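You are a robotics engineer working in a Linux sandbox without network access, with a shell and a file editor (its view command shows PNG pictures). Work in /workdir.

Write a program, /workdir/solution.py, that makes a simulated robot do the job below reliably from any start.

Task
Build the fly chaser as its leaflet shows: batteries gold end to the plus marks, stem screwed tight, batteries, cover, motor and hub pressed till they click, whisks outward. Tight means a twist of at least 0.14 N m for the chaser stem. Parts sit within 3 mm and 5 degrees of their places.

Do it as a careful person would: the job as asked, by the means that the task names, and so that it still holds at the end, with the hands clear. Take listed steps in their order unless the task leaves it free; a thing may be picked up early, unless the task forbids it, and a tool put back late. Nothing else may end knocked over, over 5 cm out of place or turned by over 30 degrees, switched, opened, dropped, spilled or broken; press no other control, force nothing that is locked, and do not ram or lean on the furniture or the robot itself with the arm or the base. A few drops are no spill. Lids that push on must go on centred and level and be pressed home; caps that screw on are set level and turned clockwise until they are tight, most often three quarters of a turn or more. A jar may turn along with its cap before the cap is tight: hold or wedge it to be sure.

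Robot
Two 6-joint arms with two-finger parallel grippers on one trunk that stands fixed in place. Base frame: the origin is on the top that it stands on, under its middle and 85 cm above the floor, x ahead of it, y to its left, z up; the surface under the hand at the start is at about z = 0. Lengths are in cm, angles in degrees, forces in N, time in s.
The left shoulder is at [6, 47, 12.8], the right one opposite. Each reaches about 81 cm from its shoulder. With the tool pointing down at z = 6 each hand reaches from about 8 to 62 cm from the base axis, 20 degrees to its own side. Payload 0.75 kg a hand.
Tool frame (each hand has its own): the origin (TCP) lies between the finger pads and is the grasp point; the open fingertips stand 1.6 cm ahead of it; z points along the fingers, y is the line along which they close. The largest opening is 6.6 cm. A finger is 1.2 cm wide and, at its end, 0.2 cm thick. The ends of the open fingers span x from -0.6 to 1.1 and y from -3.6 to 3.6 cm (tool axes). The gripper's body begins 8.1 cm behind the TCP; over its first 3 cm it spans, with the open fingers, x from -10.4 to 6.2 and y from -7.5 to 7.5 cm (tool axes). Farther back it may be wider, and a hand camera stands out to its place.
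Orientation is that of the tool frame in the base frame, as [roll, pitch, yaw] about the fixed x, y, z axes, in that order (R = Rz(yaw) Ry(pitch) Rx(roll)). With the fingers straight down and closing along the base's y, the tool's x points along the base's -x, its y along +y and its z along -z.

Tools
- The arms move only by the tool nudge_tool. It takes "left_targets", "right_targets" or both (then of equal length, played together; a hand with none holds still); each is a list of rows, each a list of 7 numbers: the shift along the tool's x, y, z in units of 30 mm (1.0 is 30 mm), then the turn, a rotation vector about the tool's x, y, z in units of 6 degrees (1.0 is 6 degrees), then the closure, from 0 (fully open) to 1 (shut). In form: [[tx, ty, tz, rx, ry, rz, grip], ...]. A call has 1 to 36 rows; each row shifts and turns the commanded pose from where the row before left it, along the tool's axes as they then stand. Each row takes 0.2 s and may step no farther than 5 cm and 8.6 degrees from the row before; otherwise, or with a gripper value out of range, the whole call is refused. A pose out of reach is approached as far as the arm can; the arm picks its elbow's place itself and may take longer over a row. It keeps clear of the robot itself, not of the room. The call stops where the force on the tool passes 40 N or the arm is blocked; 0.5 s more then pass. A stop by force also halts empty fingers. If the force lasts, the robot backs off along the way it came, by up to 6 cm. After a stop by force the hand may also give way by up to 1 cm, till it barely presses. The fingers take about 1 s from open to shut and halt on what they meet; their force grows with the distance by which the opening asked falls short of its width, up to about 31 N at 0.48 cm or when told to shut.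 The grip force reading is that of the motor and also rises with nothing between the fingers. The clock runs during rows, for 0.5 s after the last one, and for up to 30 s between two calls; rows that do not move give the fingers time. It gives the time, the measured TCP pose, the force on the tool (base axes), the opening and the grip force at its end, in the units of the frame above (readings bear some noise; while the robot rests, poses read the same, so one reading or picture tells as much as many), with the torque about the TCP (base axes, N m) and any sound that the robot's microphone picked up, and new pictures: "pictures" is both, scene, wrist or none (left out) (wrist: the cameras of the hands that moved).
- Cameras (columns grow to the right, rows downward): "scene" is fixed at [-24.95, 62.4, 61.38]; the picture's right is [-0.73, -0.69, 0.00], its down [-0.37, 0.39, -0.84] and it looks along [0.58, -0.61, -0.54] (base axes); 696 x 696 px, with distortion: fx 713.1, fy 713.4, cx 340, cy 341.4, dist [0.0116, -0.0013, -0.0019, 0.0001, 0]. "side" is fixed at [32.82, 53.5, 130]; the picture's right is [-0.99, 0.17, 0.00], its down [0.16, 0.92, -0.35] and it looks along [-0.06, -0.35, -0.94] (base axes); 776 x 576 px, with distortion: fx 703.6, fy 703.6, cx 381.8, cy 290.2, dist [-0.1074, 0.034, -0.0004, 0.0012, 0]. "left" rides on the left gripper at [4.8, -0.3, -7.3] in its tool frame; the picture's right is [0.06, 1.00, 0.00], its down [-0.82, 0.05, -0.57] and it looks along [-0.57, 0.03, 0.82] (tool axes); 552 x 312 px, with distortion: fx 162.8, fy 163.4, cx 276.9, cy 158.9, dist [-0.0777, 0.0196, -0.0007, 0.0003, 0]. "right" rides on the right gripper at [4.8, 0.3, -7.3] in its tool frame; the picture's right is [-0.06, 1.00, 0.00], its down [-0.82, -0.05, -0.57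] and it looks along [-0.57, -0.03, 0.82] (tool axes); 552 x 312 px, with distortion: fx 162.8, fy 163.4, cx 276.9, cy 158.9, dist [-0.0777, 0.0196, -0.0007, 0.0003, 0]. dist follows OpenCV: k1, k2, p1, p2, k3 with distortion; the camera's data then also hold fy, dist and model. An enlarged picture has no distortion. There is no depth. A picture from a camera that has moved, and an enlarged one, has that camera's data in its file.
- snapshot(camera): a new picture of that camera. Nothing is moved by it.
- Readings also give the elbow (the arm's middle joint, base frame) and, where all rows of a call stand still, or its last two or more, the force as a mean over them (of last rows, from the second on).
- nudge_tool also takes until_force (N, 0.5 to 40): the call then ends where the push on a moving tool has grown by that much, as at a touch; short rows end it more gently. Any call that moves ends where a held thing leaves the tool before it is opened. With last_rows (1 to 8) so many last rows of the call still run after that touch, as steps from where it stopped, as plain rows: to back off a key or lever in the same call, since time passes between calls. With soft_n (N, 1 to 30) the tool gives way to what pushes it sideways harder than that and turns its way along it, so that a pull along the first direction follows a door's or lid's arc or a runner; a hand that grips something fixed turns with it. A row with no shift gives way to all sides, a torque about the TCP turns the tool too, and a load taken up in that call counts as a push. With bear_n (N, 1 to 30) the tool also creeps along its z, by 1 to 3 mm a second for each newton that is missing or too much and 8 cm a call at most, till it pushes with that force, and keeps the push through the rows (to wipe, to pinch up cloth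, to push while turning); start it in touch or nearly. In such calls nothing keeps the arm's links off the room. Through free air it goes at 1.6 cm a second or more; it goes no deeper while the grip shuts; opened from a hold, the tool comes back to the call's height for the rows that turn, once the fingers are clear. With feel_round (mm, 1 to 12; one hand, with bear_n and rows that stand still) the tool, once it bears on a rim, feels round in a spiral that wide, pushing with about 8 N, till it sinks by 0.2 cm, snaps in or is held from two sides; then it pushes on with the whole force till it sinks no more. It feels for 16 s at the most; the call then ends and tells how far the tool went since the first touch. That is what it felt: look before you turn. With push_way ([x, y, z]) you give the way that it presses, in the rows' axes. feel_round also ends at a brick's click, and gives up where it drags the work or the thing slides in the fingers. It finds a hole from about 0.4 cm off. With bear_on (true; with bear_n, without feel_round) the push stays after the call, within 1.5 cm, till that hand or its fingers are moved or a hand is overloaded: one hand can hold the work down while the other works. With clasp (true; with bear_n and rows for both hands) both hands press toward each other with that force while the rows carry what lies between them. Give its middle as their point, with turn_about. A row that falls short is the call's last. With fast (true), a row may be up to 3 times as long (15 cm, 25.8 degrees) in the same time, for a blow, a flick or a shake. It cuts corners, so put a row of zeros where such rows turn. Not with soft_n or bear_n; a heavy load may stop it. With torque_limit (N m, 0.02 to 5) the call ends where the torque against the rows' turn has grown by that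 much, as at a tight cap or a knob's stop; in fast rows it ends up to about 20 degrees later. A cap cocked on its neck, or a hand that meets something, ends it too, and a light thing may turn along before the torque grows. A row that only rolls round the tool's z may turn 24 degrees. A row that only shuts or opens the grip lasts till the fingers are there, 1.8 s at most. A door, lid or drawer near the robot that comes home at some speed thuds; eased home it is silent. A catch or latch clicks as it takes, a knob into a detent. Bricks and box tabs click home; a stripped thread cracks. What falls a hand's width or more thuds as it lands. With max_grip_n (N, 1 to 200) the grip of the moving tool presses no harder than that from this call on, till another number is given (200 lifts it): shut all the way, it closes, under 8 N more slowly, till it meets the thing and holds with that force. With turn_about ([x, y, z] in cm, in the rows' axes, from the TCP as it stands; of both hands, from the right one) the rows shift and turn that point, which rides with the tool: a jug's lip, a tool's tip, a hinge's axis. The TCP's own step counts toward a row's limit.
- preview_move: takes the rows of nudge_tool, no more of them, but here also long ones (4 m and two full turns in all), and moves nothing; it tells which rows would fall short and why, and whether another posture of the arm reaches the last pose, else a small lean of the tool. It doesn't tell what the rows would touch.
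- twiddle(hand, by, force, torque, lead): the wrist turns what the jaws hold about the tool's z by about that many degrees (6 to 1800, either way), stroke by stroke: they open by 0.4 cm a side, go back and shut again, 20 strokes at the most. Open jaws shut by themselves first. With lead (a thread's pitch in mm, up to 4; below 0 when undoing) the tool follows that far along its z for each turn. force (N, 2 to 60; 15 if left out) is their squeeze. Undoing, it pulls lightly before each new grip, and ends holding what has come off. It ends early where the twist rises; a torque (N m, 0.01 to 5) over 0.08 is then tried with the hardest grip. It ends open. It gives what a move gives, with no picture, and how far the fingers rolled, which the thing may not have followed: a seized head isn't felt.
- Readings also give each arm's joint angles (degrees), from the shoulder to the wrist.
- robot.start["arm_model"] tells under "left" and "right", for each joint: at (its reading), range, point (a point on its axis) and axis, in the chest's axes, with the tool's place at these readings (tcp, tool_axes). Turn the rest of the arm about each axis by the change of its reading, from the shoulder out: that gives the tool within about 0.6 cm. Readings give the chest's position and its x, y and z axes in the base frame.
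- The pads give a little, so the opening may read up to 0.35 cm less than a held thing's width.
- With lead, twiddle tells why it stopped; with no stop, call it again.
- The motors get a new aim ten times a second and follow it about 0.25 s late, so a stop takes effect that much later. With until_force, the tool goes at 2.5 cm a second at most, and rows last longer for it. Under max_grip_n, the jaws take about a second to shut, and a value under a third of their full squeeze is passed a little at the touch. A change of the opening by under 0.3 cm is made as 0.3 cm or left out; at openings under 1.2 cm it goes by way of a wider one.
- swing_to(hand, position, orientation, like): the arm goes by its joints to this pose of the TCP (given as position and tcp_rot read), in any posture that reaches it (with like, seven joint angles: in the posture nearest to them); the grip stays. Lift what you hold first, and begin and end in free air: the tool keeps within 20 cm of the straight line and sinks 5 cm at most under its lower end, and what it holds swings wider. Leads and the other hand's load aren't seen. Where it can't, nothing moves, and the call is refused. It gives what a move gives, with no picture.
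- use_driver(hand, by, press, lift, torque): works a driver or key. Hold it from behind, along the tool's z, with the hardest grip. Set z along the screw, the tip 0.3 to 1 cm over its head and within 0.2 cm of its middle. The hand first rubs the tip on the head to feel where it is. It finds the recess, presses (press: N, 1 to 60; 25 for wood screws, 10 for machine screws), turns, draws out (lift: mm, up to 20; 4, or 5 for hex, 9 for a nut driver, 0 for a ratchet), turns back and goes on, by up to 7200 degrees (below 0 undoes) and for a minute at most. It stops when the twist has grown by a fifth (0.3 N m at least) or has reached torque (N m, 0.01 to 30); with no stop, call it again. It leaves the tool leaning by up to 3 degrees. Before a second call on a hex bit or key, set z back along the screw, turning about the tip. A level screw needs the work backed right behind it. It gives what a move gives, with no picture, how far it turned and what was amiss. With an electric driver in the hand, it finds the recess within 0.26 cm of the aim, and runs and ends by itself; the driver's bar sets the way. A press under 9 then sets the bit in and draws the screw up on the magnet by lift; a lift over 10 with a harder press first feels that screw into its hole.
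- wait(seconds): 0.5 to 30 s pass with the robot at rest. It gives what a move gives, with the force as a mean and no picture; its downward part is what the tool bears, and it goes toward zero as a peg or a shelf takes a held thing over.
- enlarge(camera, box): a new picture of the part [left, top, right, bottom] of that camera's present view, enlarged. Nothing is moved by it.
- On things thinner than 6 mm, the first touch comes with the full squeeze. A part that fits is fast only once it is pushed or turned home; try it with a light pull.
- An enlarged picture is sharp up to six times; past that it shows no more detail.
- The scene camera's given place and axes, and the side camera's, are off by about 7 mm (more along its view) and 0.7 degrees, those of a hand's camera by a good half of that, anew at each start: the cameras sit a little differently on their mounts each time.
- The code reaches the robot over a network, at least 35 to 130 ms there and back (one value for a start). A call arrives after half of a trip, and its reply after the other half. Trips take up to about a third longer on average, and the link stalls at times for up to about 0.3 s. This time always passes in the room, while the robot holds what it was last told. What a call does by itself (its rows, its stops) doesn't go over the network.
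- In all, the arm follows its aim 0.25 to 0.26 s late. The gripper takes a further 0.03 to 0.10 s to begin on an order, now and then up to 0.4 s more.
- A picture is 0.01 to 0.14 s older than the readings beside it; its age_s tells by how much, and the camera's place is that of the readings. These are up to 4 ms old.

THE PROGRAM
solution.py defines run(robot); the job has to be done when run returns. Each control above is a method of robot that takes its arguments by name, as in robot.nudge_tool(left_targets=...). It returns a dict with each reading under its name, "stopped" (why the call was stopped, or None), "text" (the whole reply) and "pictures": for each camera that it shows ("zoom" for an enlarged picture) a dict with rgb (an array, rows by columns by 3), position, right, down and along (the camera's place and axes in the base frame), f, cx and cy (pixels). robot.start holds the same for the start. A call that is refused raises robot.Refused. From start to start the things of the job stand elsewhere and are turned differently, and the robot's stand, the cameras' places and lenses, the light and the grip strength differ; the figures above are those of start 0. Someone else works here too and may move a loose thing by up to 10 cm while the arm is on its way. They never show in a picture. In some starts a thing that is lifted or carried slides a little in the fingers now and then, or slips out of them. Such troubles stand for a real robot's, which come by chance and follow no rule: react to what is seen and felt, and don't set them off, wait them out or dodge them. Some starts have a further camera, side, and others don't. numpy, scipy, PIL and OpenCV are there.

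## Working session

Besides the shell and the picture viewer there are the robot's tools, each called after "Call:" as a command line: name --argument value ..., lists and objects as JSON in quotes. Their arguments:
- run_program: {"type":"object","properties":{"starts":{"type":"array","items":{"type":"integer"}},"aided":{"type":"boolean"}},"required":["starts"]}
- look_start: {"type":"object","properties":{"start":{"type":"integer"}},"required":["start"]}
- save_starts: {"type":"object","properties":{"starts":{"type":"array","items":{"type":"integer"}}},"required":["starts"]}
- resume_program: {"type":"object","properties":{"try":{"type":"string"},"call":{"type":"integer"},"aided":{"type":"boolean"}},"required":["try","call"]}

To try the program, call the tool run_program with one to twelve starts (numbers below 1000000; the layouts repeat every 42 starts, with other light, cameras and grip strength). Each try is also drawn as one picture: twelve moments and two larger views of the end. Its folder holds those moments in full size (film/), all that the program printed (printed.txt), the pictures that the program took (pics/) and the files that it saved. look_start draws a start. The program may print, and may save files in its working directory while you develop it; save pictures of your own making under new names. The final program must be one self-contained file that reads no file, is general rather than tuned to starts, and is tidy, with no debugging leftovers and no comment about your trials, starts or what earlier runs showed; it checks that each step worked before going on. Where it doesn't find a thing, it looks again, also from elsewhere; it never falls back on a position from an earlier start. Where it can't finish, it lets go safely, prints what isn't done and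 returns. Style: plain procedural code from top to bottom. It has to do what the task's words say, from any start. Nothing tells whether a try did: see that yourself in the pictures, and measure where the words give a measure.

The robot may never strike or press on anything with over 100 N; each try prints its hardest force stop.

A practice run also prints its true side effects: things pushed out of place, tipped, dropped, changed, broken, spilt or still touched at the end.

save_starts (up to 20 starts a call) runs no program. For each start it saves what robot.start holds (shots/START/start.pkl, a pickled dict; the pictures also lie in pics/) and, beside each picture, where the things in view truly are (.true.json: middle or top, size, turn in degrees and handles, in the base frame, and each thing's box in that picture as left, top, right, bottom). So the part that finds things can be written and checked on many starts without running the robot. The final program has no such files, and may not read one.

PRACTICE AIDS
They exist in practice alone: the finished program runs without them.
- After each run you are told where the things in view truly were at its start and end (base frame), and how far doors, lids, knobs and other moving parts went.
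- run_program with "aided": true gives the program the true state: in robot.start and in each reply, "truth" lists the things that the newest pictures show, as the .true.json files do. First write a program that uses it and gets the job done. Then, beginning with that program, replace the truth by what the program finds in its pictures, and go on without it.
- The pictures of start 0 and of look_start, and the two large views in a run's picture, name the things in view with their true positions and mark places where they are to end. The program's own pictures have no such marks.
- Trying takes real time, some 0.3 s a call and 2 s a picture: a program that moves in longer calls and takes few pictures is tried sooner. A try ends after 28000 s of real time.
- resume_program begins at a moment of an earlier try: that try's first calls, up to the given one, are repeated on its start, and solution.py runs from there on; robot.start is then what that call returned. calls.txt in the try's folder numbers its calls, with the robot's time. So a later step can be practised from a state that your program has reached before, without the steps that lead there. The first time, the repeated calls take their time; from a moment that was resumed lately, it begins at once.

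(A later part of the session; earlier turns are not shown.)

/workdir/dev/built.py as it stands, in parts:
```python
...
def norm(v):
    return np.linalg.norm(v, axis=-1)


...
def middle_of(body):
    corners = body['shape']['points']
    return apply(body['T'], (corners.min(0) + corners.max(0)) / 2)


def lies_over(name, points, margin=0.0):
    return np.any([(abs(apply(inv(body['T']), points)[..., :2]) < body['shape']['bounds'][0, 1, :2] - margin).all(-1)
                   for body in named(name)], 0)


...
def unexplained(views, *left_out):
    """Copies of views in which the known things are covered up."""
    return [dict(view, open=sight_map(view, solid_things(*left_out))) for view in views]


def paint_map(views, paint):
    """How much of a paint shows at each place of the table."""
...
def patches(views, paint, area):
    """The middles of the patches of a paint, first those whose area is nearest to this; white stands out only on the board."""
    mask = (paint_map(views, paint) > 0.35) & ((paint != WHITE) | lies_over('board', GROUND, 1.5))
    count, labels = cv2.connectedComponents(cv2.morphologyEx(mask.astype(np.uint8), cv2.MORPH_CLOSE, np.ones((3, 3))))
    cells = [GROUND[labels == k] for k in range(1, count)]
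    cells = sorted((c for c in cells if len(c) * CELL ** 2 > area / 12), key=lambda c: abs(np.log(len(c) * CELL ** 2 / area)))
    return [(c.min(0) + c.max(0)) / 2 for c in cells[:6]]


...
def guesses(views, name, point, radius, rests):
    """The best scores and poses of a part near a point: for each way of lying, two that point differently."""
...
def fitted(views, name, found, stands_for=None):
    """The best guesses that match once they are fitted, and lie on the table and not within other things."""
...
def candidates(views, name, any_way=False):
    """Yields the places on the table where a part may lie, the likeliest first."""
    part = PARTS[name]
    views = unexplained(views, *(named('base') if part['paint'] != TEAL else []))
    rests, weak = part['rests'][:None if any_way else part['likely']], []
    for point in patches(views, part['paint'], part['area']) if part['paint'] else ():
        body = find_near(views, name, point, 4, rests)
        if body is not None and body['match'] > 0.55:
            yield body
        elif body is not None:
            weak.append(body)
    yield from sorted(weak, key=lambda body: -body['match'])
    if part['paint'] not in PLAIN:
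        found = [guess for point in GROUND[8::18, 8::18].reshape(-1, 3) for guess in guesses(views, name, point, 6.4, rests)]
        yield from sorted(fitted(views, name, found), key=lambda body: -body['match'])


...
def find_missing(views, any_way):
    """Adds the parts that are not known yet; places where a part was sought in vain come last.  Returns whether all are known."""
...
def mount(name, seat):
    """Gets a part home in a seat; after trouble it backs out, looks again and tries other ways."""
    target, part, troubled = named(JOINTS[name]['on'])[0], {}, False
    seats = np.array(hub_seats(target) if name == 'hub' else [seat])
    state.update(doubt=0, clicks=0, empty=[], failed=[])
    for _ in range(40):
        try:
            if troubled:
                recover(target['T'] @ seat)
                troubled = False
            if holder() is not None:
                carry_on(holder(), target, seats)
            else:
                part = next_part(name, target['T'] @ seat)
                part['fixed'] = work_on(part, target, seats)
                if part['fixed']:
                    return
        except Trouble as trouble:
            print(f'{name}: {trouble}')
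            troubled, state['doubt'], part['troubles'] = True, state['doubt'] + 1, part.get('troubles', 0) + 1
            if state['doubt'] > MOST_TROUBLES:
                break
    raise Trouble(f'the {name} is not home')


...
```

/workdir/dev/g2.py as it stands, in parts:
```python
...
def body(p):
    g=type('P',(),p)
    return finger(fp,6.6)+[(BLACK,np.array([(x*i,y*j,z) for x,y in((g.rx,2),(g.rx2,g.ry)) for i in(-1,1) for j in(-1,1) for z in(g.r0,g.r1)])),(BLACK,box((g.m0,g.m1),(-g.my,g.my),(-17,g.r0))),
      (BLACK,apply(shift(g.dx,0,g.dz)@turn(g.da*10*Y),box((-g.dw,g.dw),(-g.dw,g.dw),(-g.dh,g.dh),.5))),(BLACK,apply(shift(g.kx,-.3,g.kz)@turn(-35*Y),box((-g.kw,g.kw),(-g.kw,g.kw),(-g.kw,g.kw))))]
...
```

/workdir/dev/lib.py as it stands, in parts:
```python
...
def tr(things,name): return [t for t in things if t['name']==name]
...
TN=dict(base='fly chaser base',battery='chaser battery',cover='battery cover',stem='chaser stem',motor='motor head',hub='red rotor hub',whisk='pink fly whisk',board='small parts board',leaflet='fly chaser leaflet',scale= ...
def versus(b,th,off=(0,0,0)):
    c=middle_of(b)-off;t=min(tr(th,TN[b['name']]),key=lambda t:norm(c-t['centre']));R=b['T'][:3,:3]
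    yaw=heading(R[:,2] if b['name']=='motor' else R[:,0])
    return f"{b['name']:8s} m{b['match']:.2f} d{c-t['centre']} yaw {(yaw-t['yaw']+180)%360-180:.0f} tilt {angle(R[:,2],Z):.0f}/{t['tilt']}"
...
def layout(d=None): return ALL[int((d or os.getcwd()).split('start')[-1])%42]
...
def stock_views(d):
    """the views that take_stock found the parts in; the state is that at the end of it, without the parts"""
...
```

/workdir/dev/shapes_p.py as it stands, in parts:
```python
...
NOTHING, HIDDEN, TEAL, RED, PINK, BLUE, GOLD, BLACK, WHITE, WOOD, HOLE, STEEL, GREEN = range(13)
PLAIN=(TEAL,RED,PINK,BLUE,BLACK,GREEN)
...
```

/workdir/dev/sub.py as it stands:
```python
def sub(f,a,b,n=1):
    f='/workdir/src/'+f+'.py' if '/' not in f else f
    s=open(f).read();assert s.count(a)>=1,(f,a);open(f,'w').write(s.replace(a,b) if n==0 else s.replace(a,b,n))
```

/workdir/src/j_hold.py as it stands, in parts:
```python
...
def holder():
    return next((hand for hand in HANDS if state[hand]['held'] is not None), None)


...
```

```bash
cd /workdir; cat src/i_grasp.py; cat dev/sum.sh dev/sub.py; ls runs | tail -30; df -h /workdir | tail -1
```

```text
# ---------------------------------------------------------------------------
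# Choosing grasps
# ---------------------------------------------------------------------------

FINGERTIP = np.array([0.42, 0, 1.51])


def grasps(points, toward, closing, width, beyond, tilts=(0,), cost=0.0, seats=False, aside=0.2):
    """A family of grasps about points of a part: the fingers come toward them, leaning by the tilts about the line
    that they close along, and their tips reach beyond them, or less far at a cost."""
    poses, costs = [], []
    for (k, point), tilt, less, side in product(enumerate(points), tilts, (0, 0.3, 0.55), BOTH):
        z, slant = rot(tilt * closing) @ toward, np.radians(abs(tilt))
        R = frames(np.cross(side * closing, z), z)
        depth = (beyond - less - 0.6 * np.sin(slant)) / np.cos(slant)
        if depth > 0.1 and beyond - less > 0.22:
            poses.append(pose(R, point) @ shift(-aside, 0, min(depth, beyond + 0.2) - 1.58))
            costs.append(cost + 1.5 * k + 4 * less + 10 * (beyond - less < 0.3) + abs(tilt) / 10)
    return dict(poses=np.array(poses), costs=np.array(costs), width=width, seats=seats)


def presses(top, closing, span, cost=0.0):
    """A family of ways to set both fingertips, so far apart, on the top of a part: flat, or with the corner that leads."""
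    poses, costs = [], []
    for tilt, side in product(ALL_TILTS[:7], BOTH):
        tip = FINGERTIP + np.sign(tilt) * np.array([0.51, 0, -0.04])
        poses.append(pose(frames(np.cross(side * closing, -Z), -Z), (top + 0.1) * Z) @ turn(-(tilt + 4.4) * Y) @ shift(-tip))
        costs.append(cost + abs(tilt) / 8)
    return dict(poses=np.array(poses), costs=np.array(costs), width=span, seats=False)


def clear_of_hand(name, family):
    """The grasps of a family that keep the part away from the gripper's body and its camera."""
    keep = clearance(carried(family['poses'], HAND_BALLS), [make_body(name, np.eye(4))]).min(1) > 2.6
    return dict(family, poses=family['poses'][keep], costs=family['costs'][keep])


SOME_TILTS, ALL_TILTS = (0, 12, -12, 24, -24), (0, 12, -12, 24, -24, 36, -36, 48, -48)
GRASPS = {name: [clear_of_hand(name, family) for family in families] for name, families in dict(
    battery=[grasps([(0, 0, 0)], -Z, Y, 1.44, 0.8, ALL_TILTS, seats=True),
             grasps([(1.7, 0, 0), (-1.7, 0, 0)], -Z, Y, 1.44, 0.8, ALL_TILTS, 3),
             grasps([(0, 0, 0.25)], -Z, X, 5.0, 0.45, (0,), 5)] + [
        grasps([(1.8 * k, 0, 0)], -k * X, Y, 1.44, 0.7, SOME_TILTS, 5) for k in BOTH],
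    cover=[grasps([(0, 0, 3.3)], -Z, Y, 1.32, 0.75, SOME_TILTS + (36, -36), seats=True),
           grasps([(0, 0, 3.3)], -Z, X, 4.02, 0.75, SOME_TILTS, 5, seats=True)] + [
        grasps([(0, 3.27 * k, 0.8)], Z, Y, 0.2, 0.8, ALL_TILTS, 5) for k in BOTH] + [
        grasps([(1.3 * k, 0, 3.3)], -k * X, Y, 1.32, 0.7, (0,), 5) for k in BOTH],
    stem=[grasps([(0, 0, 10)], -Z, Y, 2.18, 1.2, SOME_TILTS, seats=True),
          grasps([(0, 0, 8.5), (0, 0, 6), (0, 0, 4)], -X, Y, 2.18, 1.0, ALL_TILTS, 1, seats=True)],
    motor=[grasps([(0, 0, 2.6)], -Z, Y, 3.4, 1.2, SOME_TILTS, seats=True),
           grasps([(0, 0, 2.3), (0, 0, 1.2)], -X, Y, 3.4, 1.0, ALL_TILTS, 1, seats=True)],
    hub=[grasps([(0, 0, 0.85)], -Z, Y, 1.79, 0.65, SOME_TILTS + (36, -36), seats=True),
         grasps([(2.1, 0, 0.85)], -Z, Y, 1.44, 0.65, ALL_TILTS, 4, seats=True),
         grasps([(0, 0, 0.85)], -Z, X, 5.4, 0.65, SOME_TILTS, 6, seats=True),
         grasps([(2.1, 0, 0.8)], Z, Y, 1.44, 0.6, SOME_TILTS, 3)] + [
        grasps([(2.1, 0, 0.8)], k * Y, Z, 1.59, 0.6, SOME_TILTS, 3) for k in BOTH] + [
        grasps([(2.1, 0, 0.8)], -X, closing, 1.5, 0.6, SOME_TILTS, 4) for closing in (Y, Z)],
    whisk=[grasps([(0, 0, 0.85)], -Z, Y, 1.4, 0.65, SOME_TILTS + (36, -36), seats=True)] + [
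        grasps([(3.5, 0, 1), (5, 0, 1), (7, 0, 1)], k * Y, Z, 0.18, 0.7, SOME_TILTS, 3) for k in BOTH] + [
        grasps([(3, 0, 1), (4.5, 0, 1)], k * Z, Y, 1.6, 0.7, ALL_TILTS[:7], 12) for k in BOTH] + [
        grasps([(0, 0, -0.65)], Z, closing, 0.8, 0.5, SOME_TILTS, 3) for closing in (X, Y)]).items()}
ROUND = np.arange(0, 360, 12)
ALIKE = dict(battery=hinge(0, ROUND), cover=hinge(2, [0, 180]), stem=hinge(2, ROUND),
             motor=hinge(2, ROUND), hub=hinge(2, [0, 180]), whisk=hinge(2, [0]))
SPARE = (1.8, 0.8)
BACK_OFF = 5.0
NONE = dict(cost=np.inf)
WAYS = {'direct': dict(cost=0, tries=200), 'handover': dict(cost=12, tries=10), 'relay': dict(cost=20, tries=3),
        'two handovers': dict(cost=28, tries=4)}


def comfort(postures):
    """A cost for postures near the joints' stops, with the elbow or the wrist straight, or the wrist much twisted."""
    cost = np.maximum(18 - joint_room(postures), 0) / 4 + np.maximum(35 - abs(postures[..., 4]), 0) / 8
    cost += np.maximum(abs(postures[..., 3]) - 50, 0) / 25 + np.maximum(postures[..., 2] - 125, 0) / 5 + np.maximum(40 - postures[..., 2], 0) / 2
    return np.where((joint_room(postures) > 2.5) & (abs(postures[..., 4]) > 12), cost, np.inf)


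def work_costs(hand, poses, away, width, bodies, near=0.05, needed=BACK_OFF):
    """The cost of bringing the tool to each of these poses, with the fingers so far open, by a way that is free for so many cm.

    The fingers should keep more than a least clearance, above all at their sides."""
    postures = joints_for(hand, poses)
    cost, balls = comfort(postures), hand_balls(width)
    for far, least in ((0, near - 0.25), (BACK_OFF / 2, near - 0.15), (BACK_OFF, 0.4), (1.7 * BACK_OFF, 0.4)):
        ok, barred = np.flatnonzero(np.isfinite(cost)), np.inf if far <= needed else 3.0
        back = poses[ok]
        back[:, :3, 3] += far * np.broadcast_to(away, (len(poses), 3))[ok]
        joints = joints_for(hand, back, postures[ok])
        strain = np.where(abs(joints - postures[ok]).max(1) < 35, comfort(joints) / 4, np.inf)
        cost[ok] += np.minimum(strain, barred)
        joints, ok = joints[np.isfinite(strain)], ok[np.isfinite(strain)]
        if len(ok):
            arm = arm_balls(hand, joints, balls)
            room = clearance(arm, bodies)
            fingers, rest = room[:, :FINGERS].min(1), room[:, FINGERS:].min(1)
            cost[ok] += np.where((fingers > least) & (rest > 0.6), np.maximum(2.5 - rest, 0), barred)
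            if far == 0:
                beside = clearance(arm[:, :FINGERS] + [0, 0, 0.25, 0.25], bodies, 1).min(1)
                cost[ok] += 6 * np.maximum(0.25 - fingers, 0) + 100 * np.maximum(near - fingers, 0)
                cost[ok] += 40 * np.maximum(near - beside, 0) * (near > 0)
    return cost


def pick_costs(hand, body, poses, width):
    """For each of these poses of the tool, the cost of taking a part of this width there, and how far to open for it."""
    costs, widths, bodies = np.full(len(poses), np.inf), np.zeros(len(poses)), things_but(body)
    tried = np.flatnonzero((poses[:, 2, 2] < -0.35) & (abs(poses[:, 2, 1]) < 0.5))
    for extra, spare in enumerate(SPARE):
        cost = 3 * extra + work_costs(hand, poses[tried], -poses[tried, :3, 2], min(width + spare, FULL_OPENING), bodies)
        better = cost < costs[tried]
        costs[tried[better]], widths[tried[better]] = cost[better], min(width + spare, FULL_OPENING)
        tried = tried[cost > 8]
    ok = np.flatnonzero(np.isfinite(costs))
    costs[ok] += work_costs(hand, poses[ok], Z, width, bodies, -np.inf, BACK_OFF / 2) / 3
    for T in state['failed']:
        costs += 12 * ramp(norm(poses[:, :3, 3] - T[:3, 3]), 1.5, 0.5)
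    return costs + 10 * abs(poses[:, 2, 1]) + state['random'].uniform(0, state['doubt'], len(poses)), widths


def picks(hand, body, family, leans=(0,)):
    """The ways of taking a lying part with the grasps of a family; where the hand leans aside, the part tips as it is gripped."""
    holds = (ALIKE[body['name']][:, None] @ family['poses']).reshape(-1, 4, 4)
    reaches = (holds @ shift(Z) @ hinge(0, leans)[:, None] @ shift(-Z)).reshape(-1, 4, 4)
    costs, widths = pick_costs(hand, body, body['T'] @ reaches, family['width'])
    costs += np.repeat(np.abs(leans), len(holds)) * 0.7
    count = len(family['costs'])
    best = costs.reshape(-1, count).argmin(0) * count + np.arange(count)
    return [dict(hand=hand, cost=costs[k] + cost, grasp=holds[k % len(holds)], reach=reaches[k], open=widths[k],
                 width=family['width'], seats=family['seats']) for k, cost in zip(best, family['costs']) if np.isfinite(costs[k])]


def seat_costs(hand, body, goals, grasps, width):
    """The costs of setting a part down, for each goal and grasp, and those goals; they include the poses that look alike."""
    goals = (np.array(goals)[:, None] @ ALIKE[body['name']]).reshape(-1, 4, 4)
    flat = (goals[:, None] @ grasps).reshape(-1, 4, 4)
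    costs = np.full(len(flat), np.inf)
    level = np.flatnonzero((abs(flat[:, 2, 1]) < 0.25) & (flat[:, 2, 2] < 0.1))
    costs[level] = 20 * abs(flat[level, 2, 1]) + 4 * (1 + flat[level, 2, 2]) + state['random'].uniform(0, state['doubt'], len(level))
    for away in (Z + 0 * flat[:, :3, 2], -flat[:, :3, 2]):
        costs[level] += work_costs(hand, flat[level], away[level], width + 0.5, things_but(body), -0.12) / 2
        level = level[np.isfinite(costs[level])]
    costs[level] += abs(joints_for(hand, flat[level])[:, 5]) / 120
    return costs.reshape(len(goals), -1), goals


def offers(hand, body, goals):
    """The grasps that a hand may take a part over with: those that set it at a goal or, without goals, all."""
    found = []
    for family in GRASPS[body['name']]:
        if family['seats'] or goals is None:
            costs = family['costs'] + (seat_costs(hand, body, goals, family['poses'], family['width'])[0].min(0) if goals else 0)
            found += [dict(hand=hand, cost=cost, grasp=alike @ grasp, open=min(family['width'] + SPARE[0], FULL_OPENING),
                           width=family['width'], seats=family['seats'])
                      for grasp, cost in zip(family['poses'], costs) if np.isfinite(cost) for alike in ALIKE[body['name']]]
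    return found


def beside(hold, takes):
    """The best of the takes that leave room for the hand that holds the part."""
    takes = [take for take in takes if take['grasp'][:3, 2] @ hold['grasp'][:3, 2] < 0.52]
    takes = sorted(takes, key=lambda take: take['cost'] + state['random'].uniform(0, 4))[:250]
    giving = [dict(balls=carried(hold['grasp'] @ shift(-back * Z), hand_balls(hold['width'] + spare))) for back, spare in ((0, 0), (1.5, 1))]
    rooms = (clearance(carried(take['grasp'], hand_balls(take['open'])), giving, 1).min() for take in takes)
    return [dict(take, cost=take['cost'] + 12 * max(0.6 - room, 0)) for take, room in zip(takes, rooms) if room > 0.15]


def meetings(hold, body, takes):
    """Yields the ways for the other hand to take a part from this hold, the best first; each tells the giver's posture."""
    giver, taker, random = hold['hand'], OTHER[hold['hand']], state['random']
    if not takes:
        return
    places = np.zeros((4000, 4, 4)) + np.eye(4)
    places[:, :3, :3] = Rotation.random(len(places), random_state=random).as_matrix()
    places[:, :3, 3] = random.uniform((18, -22, 9), (38, 22, 28), (len(places), 3))
    postures = joints_for(giver, places @ hold['grasp'])
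    costs = comfort(postures) + abs(places[:, 1, 3]) / 20 + (places[:, 2, 3] - 9) / 5
    keep = np.flatnonzero(costs < 7)[:500]
    skin = carried(inv(hold['grasp']), body['shape']['skin'])
    keep = keep[room_at(giver, postures[keep], things_but(body), np.vstack([hand_balls(hold['width']), skin])) > 3.5]
    poses = places[keep, None] @ np.array([take['grasp'] for take in takes])
    costs = costs[keep, None] + comfort(joints_for(taker, poses)) + [take['cost'] for take in takes] + 2 * poses[..., 2, 2]
    for k in np.argsort(costs, axis=None)[:80]:
        i, j = divmod(k, len(takes))
        T, own, joints = poses[i, j][None], (places[keep[i]] @ hold['grasp'])[None], postures[keep[i]]
        bodies = things_but(body) + [dict(balls=arm_balls(giver, joints, hand_balls(hold['width'])))]
        cost = costs[i, j] + work_costs(taker, T, -T[:, :3, 2], takes[j]['open'], bodies)[0]
        if np.isfinite(cost):
            bodies[-1] = dict(balls=arm_balls(taker, joints_for(taker, T[0]), hand_balls(takes[j]['width'])))
            if np.isfinite(work_costs(giver, own, -own[:, :3, 2], hold['width'] + 1, bodies)[0]):
                yield dict(takes[j], reach=takes[j]['grasp'], cost=cost, posture=joints)


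def lay_places(hold, body):
    """Free places on the board where a hand can lay a part from this hold, each with its cost, the best first."""
    name, board = body['name'], named('board')
    rests = [rest for rest, _ in PARTS[name]['rests'] if name != 'battery' or rest == UPRIGHT]
    goals = np.array([resting(name, rest, yaw, apply(board[0]['T'], (x, y, 0))) for rest in rests
                      for yaw, x, y in state['random'].uniform((0, -8, -27), (360, 8, 27), (120, 3))])
    skins = carried(shift(0.5 * Z) @ goals, body['shape']['skin'])
    goals = goals[(clearance(skins, solid_things(body)).min(1) > 3) & (clearance(skins, board).min(1) > 0)
                  & lies_over('board', skins[..., :3], 1).all(1)]
    if not len(goals):
        return []
    costs, goals = seat_costs(hold['hand'], body, shift(0.2 * Z) @ goals, hold['grasp'][None], hold['width'])
    costs, goals = costs.reshape(-1, len(ALIKE[name])), goals.reshape(-1, len(ALIKE[name]), 4, 4)
    places = [dict(cost=row.min(), place=alike[row.argmin()]) for row, alike in zip(costs, goals) if np.isfinite(row.min())]
    return sorted(places, key=lambda place: place['cost'])


def way_on(hold, body, goals, way):
    """The first step, with the cost of all, for getting a held part to one of the goals in this way."""
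    hand, other = hold['hand'], OTHER[hold['hand']]
    if way == 'direct' and hold['seats']:
        return dict(cost=seat_costs(hand, body, goals, hold['grasp'][None], hold['width'])[0].min())
    if way == 'handover':
        return next(meetings(hold, body, beside(hold, offers(other, body, goals))), NONE)
    if way == 'two handovers':
        finals = offers(hand, body, goals)
        takes = list(islice((take for take in beside(hold, offers(other, body, None)) if beside(take, finals)), 25)) if finals else []
        for meeting in islice(meetings(hold, body, takes), 0, 30, 5):
            last = next(meetings(meeting, body, beside(meeting, finals)), None)
            if last is not None:
                return dict(meeting, cost=meeting['cost'] + last['cost'] / 2)
    if way == 'relay':
        finishers, others = [hand for hand in HANDS if offers(hand, body, goals)], state['things']
        places = sorted(lay_places(hold, body), key=lambda lay: lay['cost'] + min(
            [norm(lay['place'][:3, 3] - SHOULDER[finisher]) / 3 for finisher in finishers], default=0))[:6]
        try:
            state['things'] = things_but(body)
            return cheapest(dict(lay, cost=lay['cost'] + choose_pick(dict(body, T=lay['place']), goals, ['direct'])['cost'])
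                            for lay in places)
        finally:
            state['things'] = others
    return NONE


def cheapest(plans):
    return min(plans, key=lambda plan: plan['cost'], default=NONE)


def choose_pick(body, goals, ways=tuple(WAYS)):
    """The best way to take a lying part so that it can be brought to one of the goals."""
    finishers, best = [hand for hand in HANDS if offers(hand, body, goals)], NONE
    for leans in [(0,)] + [(-24, -12, 12, 24)] * (len(ALIKE[body['name']]) < 3 and len(ways) > 1):
        if best['cost'] < 30:
            break
        kinds = [sorted(picks(hand, body, family, leans), key=lambda hold: hold['cost']) for hand in HANDS
                 for family in GRASPS[body['name']] if len(ways) > 1 or (family['seats'] and hand in finishers)]
        ranked = sorted(((hold['cost'] + 2 * rank, hold) for kind in kinds for rank, hold in enumerate(kind)), key=lambda entry: entry[0])
        for way in ways:
            holds = [hold for _, hold in ranked if way == 'relay' or (OTHER[hold['hand']] if way == 'handover' else hold['hand']) in finishers]
            for hold in holds[:WAYS[way]['tries']]:
                if hold['cost'] + WAYS[way]['cost'] + 3 * (way != 'direct') < best['cost']:
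                    best = cheapest([best, dict(hold, way=way, cost=hold['cost'] + WAYS[way]['cost'] + way_on(hold, body, goals, way)['cost'])])
    return best
#!/bin/bash
cd /workdir/runs
for d in $1*; do echo "== $d"; grep 'TROUBLE\|END\|HOME' $d/log.txt | cut -c1-330 | sed 's/HOME \([a-z]*\).*/\1/; s/TROUBLE/!/' | tr '\n' ';'; echo; done
def sub(f,a,b,n=1):
    f='/workdir/src/'+f+'.py' if '/' not in f else f
    s=open(f).read();assert s.count(a)>=1,(f,a);open(f,'w').write(s.replace(a,b) if n==0 else s.replace(a,b,n))
048_start2
048_start24
048_start4
048_start7
048_start8
049_start0
050_start0
051_start0
052_start0
053_start0
054_start0
055_start0
056_start0
057_start0
058_start0
058_start24
058_start28
058_start35
058_start4
058_start7
058_start8
058_start9
059_start1
059_start10
059_start11
059_start12
059_start3
059_start5
059_start6
059_start7
/dev/vda        252G  7.6G   74G  10% /
```

```bash
cd /workdir; cat > /tmp/e.py <<'EOF'
exec(open('/workdir/dev/sub.py').read())
sub('g_find','''    mask = (paint_map(views, paint) > 0.35) & ((paint != WHITE) | lies_over('board', GROUND, 1.5))
    count, labels = cv2.connectedComponents(cv2.morphologyEx(mask.astype(np.uint8), cv2.MORPH_CLOSE, np.ones((3, 3))))
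    cells = [GROUND[labels == k] for k in range(1, count)]
    cells = sorted((c for c in cells if len(c) * CELL ** 2 > area / 12), key=lambda c: abs(np.log(len(c) * CELL ** 2 / area)))
    return [(c.min(0) + c.max(0)) / 2 for c in cells[:6]]
''','''    amount, cells, middles = paint_map(views, paint) * ((paint != WHITE) | lies_over('board', GROUND, 1.5)), [], []
    for level in (0.35, 0.6, 0.8):
        count, labels = cv2.connectedComponents(cv2.morphologyEx((amount > level).astype(np.uint8), cv2.MORPH_CLOSE, np.ones((3, 3))))
        cells += [GROUND[labels == k] for k in range(1, count)]
    for c in sorted((c for c in cells if len(c) * CELL ** 2 > area / 12), key=lambda c: abs(np.log(len(c) * CELL ** 2 / area))):
        middle = (c.min(0) + c.max(0)) / 2
        middles += [middle] * all(norm(middle - other) > 1.5 for other in middles)
    return middles[:8]
''')
sub('g_find','''    yield from sorted(weak, key=lambda body: -body['match'])
    if part['paint'] not in PLAIN:
        found = [guess for point in GROUND[8::18, 8::18].reshape(-1, 3) for guess in guesses(views, name, point, 6.4, rests)]
        yield from sorted(fitted(views, name, found), key=lambda body: -body['match'])
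''','''    if part['paint'] not in PLAIN:
        weak += fitted(views, name, [guess for point in GROUND[8::18, 8::18].reshape(-1, 3) for guess in guesses(views, name, point, 6.4, rests)])
    yield from sorted(weak, key=lambda body: -body['match'])
''')
EOF
python3 /tmp/e.py
cat > /tmp/a.py <<'EOF'
exec(open('/workdir/dev/lib.py').read())
for d in sys.argv[1:]:
    V,L=stock_views(d);t=time.time()
    note=lambda *a:None
    ok=find_missing(V,False)
    print(d,len(V),ok,round(time.time()-t),'s',' | '.join(versus(b,layout(d))[:-10] for b in state['things'] if b['name'] in JOINTS),flush=True)
EOF
(python3 /tmp/a.py 059_start1 059_start11 058_start9 059_start3 059_start5 058_start0 058_start24 058_start28 > /tmp/o1 2>&1 &  python3 /tmp/a.py 059_start6 059_start7 059_start10 059_start12 058_start35 058_start4 058_start7 058_start8 > /tmp/o2 2>&1; wait); cat /tmp/o1 /tmp/o2 | sed 's/  */ /g'
```

```text
059_start1 32 True 9 s whisk m0.84 d[-0. -0.2 0.27] yaw -0 | whisk m0.77 d[ 0.06 -0.18 0.19] yaw -1 | battery m0.83 d[ 0.12 -0.23 0.14] yaw -1 | battery m0.81 d[ 0.08 -0.16 0.16] yaw -0 | motor m0.75 d[-0.1 -0.2 0.3] yaw 90 | hub m0.78 d[-0.1 -0.05 0.22] yaw -1 | cover m0.69 d[-0.14 -0.14 0.19] yaw - | stem m0.58 d[-0.14 -0.14 0.21] yaw -9
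059_start11 88 True 17 s whisk m0.71 d[ 0.03 -0.3 0.21] yaw -0 | whisk m0.58 d[ 0.1 -0.23 0.32] yaw - | battery m0.67 d[ 0.16 -0.3 0.39] yaw -1 | battery m0.58 d[ 0.03 -0.24 0.45] yaw 0 | motor m0.81 d[-0.11 -0.65 -0.17] yaw -92 | hub m0.65 d[-0.3 -0.18 0.11] yaw 180 | cover m0.60 d[-0.17 -0.28 -0.04] yaw - | stem m0.52 d[-0.17 -0.28 0.11] yaw -9
058_start9 32 True 9 s whisk m0.70 d[-0.8 0.09 0.31] yaw | whisk m0.70 d[-0.7 0.14 0.19] yaw 0 | battery m0.74 d[-0.83 0.02 0.2 ] yaw 1 | battery m0.86 d[-0.74 0.07 0.21] yaw -0 | motor m0.67 d[-0.67 0.02 -0.02] yaw 91 | hub m0.78 d[-0.59 -0.01 -0.1 ] yaw 18 | cover m0.67 d[-0.68 0.03 -0.17] yaw - | stem m0.57 d[-0.75 -0.02 -0.01] yaw -9
059_start3 32 True 9 s whisk m0.78 d[0.2 0.04 0.11] yaw | whisk m0.86 d[0.32 0.03 0.04] yaw - | battery m0.78 d[ 0.33 -0.05 0.19] yaw 0 | battery m0.85 d[ 0.16 -0.04 -0. ] yaw 1 | motor m0.69 d[ 0.47 0.01 -0.04] yaw 90 | hub m0.78 d[ 0.6 -0.1 -0.18] yaw | cover m0.71 d[ 0.49 -0.14 -0.17] yaw -18 | stem m0.61 d[ 0.46 0.02 -0.02] yaw -9
059_start5 32 True 8 s whisk m0.74 d[ 0.33 -0.25 -0.16] yaw | whisk m0.84 d[ 0.42 -0.31 -0.11] yaw - | battery m0.75 d[ 0.35 -0.42 -0.02] yaw -0 | battery m0.83 d[ 0.41 -0.22 -0.07] yaw 0 | motor m0.66 d[ 0.22 -0.36 0.08] yaw 89 | hub m0.78 d[ 0.26 -0.42 -0.04] yaw 18 | cover m0.65 d[ 0.3 -0.35 0.02] yaw - | stem m0.58 d[ 0.17 -0.35 0.13] yaw -9
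058_start0 32 True 9 s whisk m0.89 d[-0.16 0.09 0.19] yaw | whisk m0.76 d[-0.22 0.01 0.23] yaw 0 | battery m0.80 d[-0.22 0.05 0.2 ] yaw 0 | battery m0.73 d[-0.25 0.18 0.24] yaw | motor m0.75 d[0.02 0.05 0.18] yaw 90 | hub m0.78 d[ 0.11 -0.01 0.02] yaw -17 | cover m0.71 d[ 0.06 -0.05 -0.05] yaw -18 | stem m0.65 d[-0.02 0.05 0.13] yaw -9
058_start24 32 True 9 s whisk m0.66 d[ 0.21 -0.46 0.13] yaw - | whisk m0.78 d[ 0.18 -0.55 0.15] yaw - | battery m0.77 d[ 0.41 -0.57 0.39] yaw -0 | battery m0.69 d[ 0.19 -0.4 0.24] yaw -1 | motor m0.75 d[-0.58 -0.62 -0.06] yaw 31 | hub m0.62 d[-0.61 -0.52 -0.03] yaw 17 | cover m0.62 d[-0.41 -0.42 0.01] yaw 17 | stem m0.57 d[-0.4 -0.5 0.08] yaw -9
058_start28 32 True 8 s whisk m0.76 d[-0.12 -0.16 0.13] yaw - | whisk m0.87 d[-0.08 -0.05 -0.01] yaw - | battery m0.79 d[-0.08 -0.13 -0.12] yaw 2 | battery m0.74 d[-0.09 -0.15 0.14] yaw - | motor m0.73 d[-0.13 -0.11 -0.04] yaw 90 | hub m0.76 d[-0.14 -0.16 -0.05] yaw 17 | cover m0.69 d[-0.14 -0.11 0.05] yaw 18 | stem m0.64 d[-0.13 -0.13 -0.06] yaw -9
059_start6 32 True 10 s whisk m0.66 d[-0.07 0.06 -0.23] yaw 0 | whisk m0.70 d[-0.05 0.08 0.22] yaw -0 | battery m0.75 d[-0.22 0.07 0.3 ] yaw 0 | battery m0.70 d[-0.14 0.06 0.26] yaw 0 | motor m0.84 d[0. 0.05 0.23] yaw 90 | hub m0.75 d[0.13 0.06 0. ] yaw | cover m0.69 d[ 0.11 -0.01 0.02] yaw 0 | stem m0.60 d[0.05 0.1 0.11] yaw -9
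059_start7 32 True 8 s whisk m0.87 d[0.05 0.39 0.16] yaw | whisk m0.84 d[ 0.13 0.32 -0.04] yaw | battery m0.81 d[-0.06 0.36 0.17] yaw 0 | battery m0.82 d[-0.03 0.33 0.12] yaw -0 | motor m0.52 d[0.31 0.26 0.15] yaw 90 | hub m0.69 d[0.32 0.31 0.22] yaw -17 | cover m0.67 d[0.27 0.22 0.25] yaw | stem m0.59 d[0.21 0.31 0.16] yaw -9
059_start10 32 True 9 s whisk m0.86 d[-0.58 0.08 0.03] yaw -0 ti | whisk m0.66 d[-0.6 0.07 0.34] yaw - | battery m0.87 d[-0.54 0.17 0.1 ] yaw -0 | battery m0.79 d[-0.48 0.09 0.15] yaw -0 | motor m0.75 d[-0.79 0.05 0.1 ] yaw -90 | hub m0.61 d[-0.7 0.08 0.11] yaw -18 | cover m0.55 d[-0.63 0.13 0.07] yaw - | stem m0.58 d[-0.73 0.11 0.1 ] yaw -9
059_start12 32 True 8 s whisk m0.68 d[-0.78 0.14 0.1 ] yaw 0 | whisk m0.88 d[-0.88 0.16 0.15] yaw 0 ti | battery m0.86 d[-0.76 -0. 0.07] yaw 1 | battery m0.79 d[-0.71 0.21 0.06] yaw 1 | motor m0.74 d[-0.34 0.13 -0.05] yaw -90 | hub m0.75 d[-0.45 0.11 0.04] yaw 18 | cover m0.68 d[-0.52 0.06 0.09] yaw 0 | stem m0.62 d[-0.51 0.19 0.04] yaw -9
058_start35 32 True 9 s whisk m0.87 d[-0.55 0.11 -0.05] yaw | whisk m0.78 d[-0.67 0.01 0.17] yaw | battery m0.86 d[-0.65 -0.01 0.15] yaw 0 | battery m0.86 d[-0.58 -0.03 0.16] yaw 1 | motor m0.80 d[-0.23 0.08 -0.09] yaw -90 | hub m0.81 d[-0.21 0. -0.05] yaw 1 | cover m0.69 d[-0.26 -0.03 0. ] yaw | stem m0.63 d[-0.3 0.11 -0.03] yaw -9
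058_start4 32 True 9 s whisk m0.88 d[-0.67 0.21 -0.02] yaw | whisk m0.64 d[-0.71 0. 0.23] yaw | battery m0.84 d[-0.68 0.03 0.15] yaw 0 | battery m0.70 d[-0.59 0.04 0.07] yaw | motor m0.75 d[-0.58 0.09 0.07] yaw -83 | hub m0.63 d[-0.38 -0. -0.1 ] yaw - | cover m0.57 d[-0.36 0.06 0.02] yaw | stem m0.60 d[-0.47 0.09 0.03] yaw -9
058_start7 32 True 9 s whisk m0.86 d[0.16 0.39 0.14] yaw | whisk m0.83 d[ 0.21 0.35 -0.07] yaw | battery m0.82 d[0.1 0.35 0.06] yaw 0 | battery m0.78 d[0.08 0.39 0.08] yaw 0 | motor m0.50 d[0.43 0.25 0.18] yaw 90 | hub m0.67 d[0.45 0.27 0.2 ] yaw -17 | cover m0.64 d[0.48 0.13 0.07] yaw | stem m0.60 d[0.3 0.32 0.17] yaw -9
058_start8 32 True 9 s whisk m0.80 d[ 0.44 -0.53 0.22] yaw - | whisk m0.81 d[ 0.6 -0.41 0. ] yaw - | battery m0.76 d[ 0.44 -0.29 -0. ] yaw -1 | battery m0.78 d[ 0.51 -0.22 0.03] yaw -1 | motor m0.79 d[ 0.26 -0.53 0.13] yaw 90 | hub m0.71 d[-0.14 -0.36 -0.05] yaw - | cover m0.69 d[ 0.01 -0.38 0. ] yaw 17 | stem m0.58 d[ 0.04 -0.44 0.02] yaw -9
```

```bash
cd /workdir; cat > /tmp/a.py <<'EOF'
exec(open('/workdir/dev/lib.py').read())
d='059_start11'
V,L=stock_views(d)
print([(t['centre'],t['yaw']) for t in tr(layout(d),TN['motor'])],[ (b['name'],b['T'][:3,3]) for b in state['things']])
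for n in (32,52,88):
    U=unexplained(V[:n])
    m=paint_map(U,TEAL)
    print(n,[p for p in patches(U,TEAL,18)],[(round(b['match'],2),middle_of(b)) for b in islice(candidates(V[:n],'motor'),3)])
    cv2.imwrite(f'/tmp/v{n}.png',cv2.resize((m*255).astype(np.uint8),None,fx=3,fy=3))
cv2.imwrite('/tmp/v.png',np.vstack([cv2.imread(f'/tmp/v{n}.png') for n in (32,52,88)]))
EOF
python3 /tmp/a.py; grep -n 'found\|TROUBLE' runs/059_start11/log.txt | cut -c1-250 | head -20
```

```text
[([46.3, -25.6, 1.7], -43.0)] [('table', array([0., 0., 0.])), ('trunk', array([0., 0., 0.])), ('board', array([32.25,  5.72,  0.  ])), ('base', array([24.37,  5.44,  0.95])), ('zone', array([32.25,  5.72,  0.  ])), ('zone', array([32.25,  5.72,  0.  ])), ('zone', array([32.25,  5.72,  0.  ])), ('zone', array([32.25,  5.72,  0.  ])), ('leaflet', array([58.38, -5.78, -0.23])), ('scale', array([60.  , 27.28,  0.16])), ('printer', array([58.53, 46.5 ,  0.06]))]
32 [array([ 46.25, -25.75,   1.8 ]), array([ 40.5 , -37.25,   1.8 ]), array([ 53.75, -35.25,   1.8 ]), array([ 50.25, -32.25,   1.8 ])] [(np.float64(0.8), array([ 46.18, -26.18,   1.7 ]))]
52 [array([ 46.25, -25.75,   1.8 ]), array([ 40.5, -37. ,   1.8]), array([ 53.75, -35.25,   1.8 ]), array([ 50.5 , -32.25,   1.8 ])] [(np.float64(0.79), array([ 46.22, -26.22,   1.6 ]))]
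88 [array([ 46.25, -25.75,   1.8 ]), array([ 40.5 , -37.25,   1.8 ]), array([ 53.75, -35.25,   1.8 ]), array([ 50.5 , -32.25,   1.8 ])] [(np.float64(0.81), array([ 46.19, -26.25,   1.53]))]
4:103 found whisk[42. 27.  2.]0.73 whisk[32. 27.  3.]0.53 battery[19. 25.  1.]0.63 battery[22. 35.  2.]0.64 hub[ 30. -22.   2.]0.66 cover[ 29. -10.   3.]0.55 stem[38. -9.  8.]0.53
5:145 found whisk[42. 27.  2.]0.73 whisk[32. 27.  3.]0.53 battery[19. 25.  1.]0.63 battery[22. 35.  2.]0.64 hub[ 30. -22.   2.]0.66 cover[ 29. -10.   3.]0.55 stem[38. -9.  8.]0.53
6:191 found whisk[42. 27.  2.]0.73 whisk[32. 27.  3.]0.53 battery[19. 25.  1.]0.63 battery[22. 35.  2.]0.64 hub[ 30. -22.   2.]0.66 cover[ 29. -10.   3.]0.55 stem[38. -9.  8.]0.53
7:233 found whisk[42. 27.  2.]0.73 whisk[32. 27.  3.]0.53 battery[19. 25.  1.]0.63 battery[22. 35.  2.]0.64 hub[ 30. -22.   2.]0.66 cover[ 29. -10.   3.]0.55 stem[38. -9.  8.]0.53
77:436 TROUBLE the cover is not where it should be
79:492 found whisk[42. 27.  2.]0.73 whisk[32. 27.  3.]0.53 hub[ 30. -22.   2.]0.66 stem[38. -9.  8.]0.53 cover[ 33. -15.   3.]0.55
150:792 found whisk[42. 27.  2.]0.73 whisk[32. 27.  3.]0.53 hub[ 30. -22.   2.]0.66
151:792 TROUBLE the motor is not in sight
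153:849 found whisk[42. 27.  2.]0.73 whisk[32. 27.  3.]0.53 hub[ 30. -22.   2.]0.66
154:849 TROUBLE the motor is not in sight
156:906 found whisk[42. 27.  2.]0.73 whisk[32. 27.  3.]0.53 hub[ 30. -22.   2.]0.66
157:906 TROUBLE the motor is not in sight
159:958 found whisk[42. 27.  2.]0.73 whisk[32. 27.  3.]0.53 hub[ 30. -22.   2.]0.66
160:958 TROUBLE the motor is not in sight
162:1011 found whisk[42. 27.  2.]0.73 whisk[32. 27.  3.]0.53 hub[ 30. -22.   2.]0.66 motor[ 46. -26.   2.]0.87
```

View /tmp/v.png

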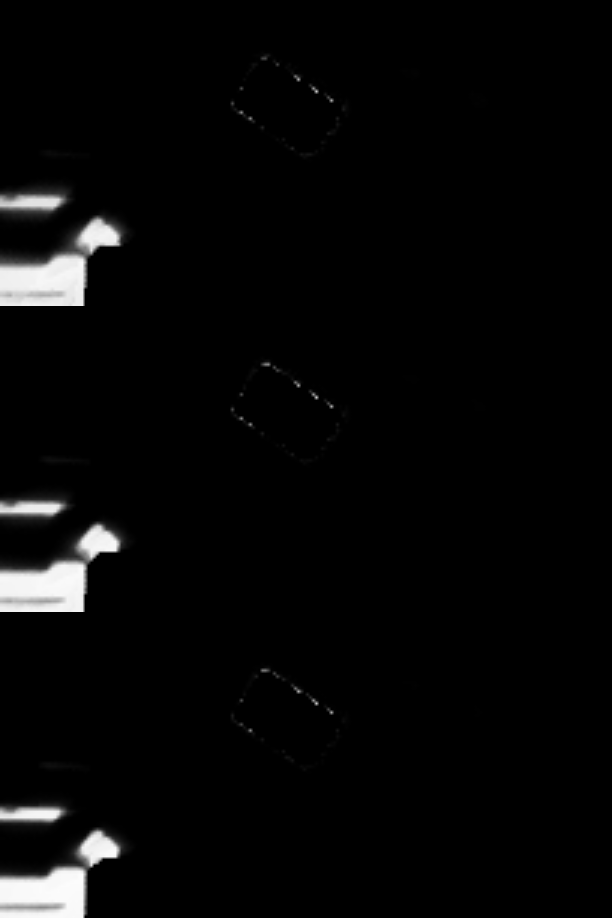

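```bash
cd /workdir; cat > /tmp/e.py <<'EOF'
exec(open('/workdir/dev/sub.py').read())
sub('g_find','''    if part['paint'] not in PLAIN:
        weak += fitted(views, name, [guess for point in GROUND[8::18, 8::18].reshape(-1, 3) for guess in guesses(views, name, point, 6.4, rests)])
''','''    places = GROUND[8::18, 8::18].reshape(-1, 3)
    if part['paint'] in PLAIN:
        painted = GROUND[paint_map(views, part['paint']) > 0.35]
        places = places[(cdist(places, painted) < 6.4).any(1) & any_way]
    weak += fitted(views, name, [guess for point in places for guess in guesses(views, name, point, 6.4, rests)])
''')
# 2. forget a part that keeps giving trouble
sub('k_job','''            troubled, state['doubt'], part['troubles'] = True, state['doubt'] + 1, part.get('troubles', 0) + 1
''','''            troubled, state['doubt'], part['troubles'] = True, state['doubt'] + 1, part.get('troubles', 0) + 1
            part['lost'] = part.get('lost') or part['troubles'] % 4 == 0 and not part.get('trust') and holder() is None
''')
EOF
python3 /tmp/e.py; grep -n 'TROUBLE\|cmp\|misfit' runs/059_start6/log.txt | sed -n '30,75p' | cut -c1-220
```

```text
128:527 misfit [-21.63  -0.93 -12.83] 90.62
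136:556 cmp 0.84 0.59 held [-0.07 -0.    0.05  0.03 -1.   -0.04] on [-0.   -0.22 -0.12 -0.23 -0.36 -0.  ]
137:562 cmp 0.84 0.55 held [ 0.07 -0.02 -0.03  0.28  1.76 -0.4 ] on [ 0.13  0.1  -0.08  0.04 -0.31 -0.01]
138:566 cmp 0.83 0.58 held [ 0.    0.   -0.01 -0.03 -0.02  0.04] on [-0.   -0.02  0.03  0.06  0.02 -0.01]
141:580 cmp 0.8 0.56 held [ 0.   -0.   -0.   -0.05  0.03  0.07] on [-0.04 -0.   -0.02 -0.09  0.14 -0.01]
142:580 misfit [-0.    0.02  0.9 ] 0.91
146:599 misfit [0.01 0.06 0.63] 1.04
157:634 misfit [ 0.04  0.07 -0.17] 1.77
161:643 misfit [-15.95  23.41 -18.79] 1.83
170:686 cmp 0.9 0.85 held [-0.01 -0.    0.01 -0.03 -0.05 -0.  ] on [ 0.07 -0.04  0.16  1.26  0.72  0.05]
171:693 cmp 0.88 0.87 held [ 0.   -0.   -0.01 -0.03 -0.04  0.01] on [ 0.    0.   -0.06 -0.37 -0.12 -0.02]
172:697 cmp 0.88 0.88 held [ 0.   -0.    0.01 -0.06 -0.01  0.08] on [ 0.02 -0.03 -0.04 -0.06 -0.12 -0.01]
175:710 cmp 0.88 0.89 held [-0.   -0.01 -0.    0.28 -0.05 -0.01] on [-0.   -0.02  0.02  0.08  0.1   0.  ]
176:710 misfit [-0.02  0.03  0.57] 0.17
180:725 misfit [-0.02  0.02  0.2 ] 0.92
191:758 misfit [-0.02 -0.    0.15] 0.98
195:766 misfit [ -8.65  -2.44 -19.52] 168.02
211:836 cmp 0.92 0.0 held [-0.01 -0.   -0.    0.02 -0.09  0.04] on [ 0.  0.  0. -0. -0.  0.]
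212:843 cmp 0.93 0.89 held [-0.01  0.   -0.   -0.19 -0.06  0.22] on [-0.21 -0.03  0.06  0.09 -0.36  0.35]
213:847 cmp 0.92 0.88 held [-0.    0.    0.01 -0.22  0.04  0.16] on [ 0.04  0.01  0.01  0.34 -0.01 -0.09]
216:869 cmp 0.83 0.84 held [-0.01 -0.02  0.01  1.41 -0.12 -0.99] on [-0.09 -0.08  0.    0.83 -0.4  -0.15]
217:869 misfit [-0.08  0.07  1.18] 2.04
219:878 cmp 0.92 0.86 held [-0.02  0.01  0.   -0.29 -0.13  0.15] on [ 0.02  0.02 -0.03 -0.12 -0.04  0.02]
222:900 cmp 0.84 0.83 held [-0.   -0.02  0.01  1.4  -0.01 -0.99] on [-0.    0.02  0.03  0.22 -0.14  0.02]
223:900 misfit [-0.03  0.05  1.18] 1.74
225:909 cmp 0.91 0.86 held [-0.01  0.01  0.01 -0.38 -0.05  0.22] on [ 0.01 -0.02 -0.01 -0.08 -0.03  0.  ]
228:936 cmp 0.83 0.83 held [-0.01 -0.02  0.01  1.22 -0.14 -0.88] on [ 0.02 -0.   -0.02 -0.05 -0.25  0.02]
229:936 misfit [-0.03  0.16  1.1 ] 2.19
231:944 cmp 0.91 0.86 held [-0.01  0.01  0.   -0.33 -0.06  0.22] on [-0.05  0.03  0.04 -0.02 -0.11  0.  ]
234:967 cmp 0.85 0.85 held [-0.02 -0.02  0.01  1.36 -0.15 -1.  ] on [-0.06 -0.11 -0.02  0.76 -0.08 -0.13]
235:967 misfit [-0.16 -0.08  1.17] 1.5
237:976 cmp 0.91 0.84 held [-0.01  0.01  0.01 -0.43 -0.08  0.22] on [ 0.01  0.1   0.02 -0.27  0.06  0.02]
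240:997 cmp 0.83 0.85 held [-0.01 -0.03  0.01  1.47 -0.07 -1.04] on [-0.04 -0.03 -0.01  0.09  0.    0.01]
241:997 misfit [0.09 0.08 1.18] 2.4
243:1005 cmp 0.89 0.86 held [-0.02 -0.    0.01  0.35 -0.14 -0.3 ] on [ 0.01  0.03  0.03 -0.14  0.12  0.01]
246:1027 cmp 0.84 0.86 held [-0.   -0.01  0.01  0.7   0.04 -0.5 ] on [-0.04  0.    0.    0.94 -0.25 -0.17]
247:1027 misfit [-0.3   0.12  1.17] 2.85
249:1031 TROUBLE the whisk does not go in
254:1053 cmp 0.92 0.0 held [ 0.    0.01 -0.   -0.17  0.03  0.1 ] on [ 0.  0.  0. -0.  0. -0.]
255:1060 cmp 0.92 0.84 held [-0.   -0.01 -0.    0.17 -0.03 -0.1 ] on [-0.24 -0.04 -0.06 -1.34  0.38  1.01]
256:1064 cmp 0.83 0.83 held [-0.01 -0.02  0.02  1.14 -0.02 -0.82] on [ 0.01  0.02  0.03  0.23  0.03 -0.04]
259:1084 cmp 0.83 0.81 held [-0.01 -0.    0.01  0.24 -0.12 -0.18] on [-0.12 -0.25 -0.04  1.   -0.49 -0.25]
260:1084 misfit [-0.14 -0.09  1.17] 1.84
262:1093 cmp 0.83 0.81 held [-0.02 -0.02  0.01  0.93 -0.09 -0.65] on [ 0.12  0.28  0.01 -0.82  0.56  0.2 ]
265:1117 cmp 0.85 0.83 held [-0.   -0.    0.01  0.11 -0.   -0.09] on [-0.03 -0.06  0.02  0.04 -0.3  -0.  ]
266:1117 misfit [-0.08  0.02  1.17] 4.1
```

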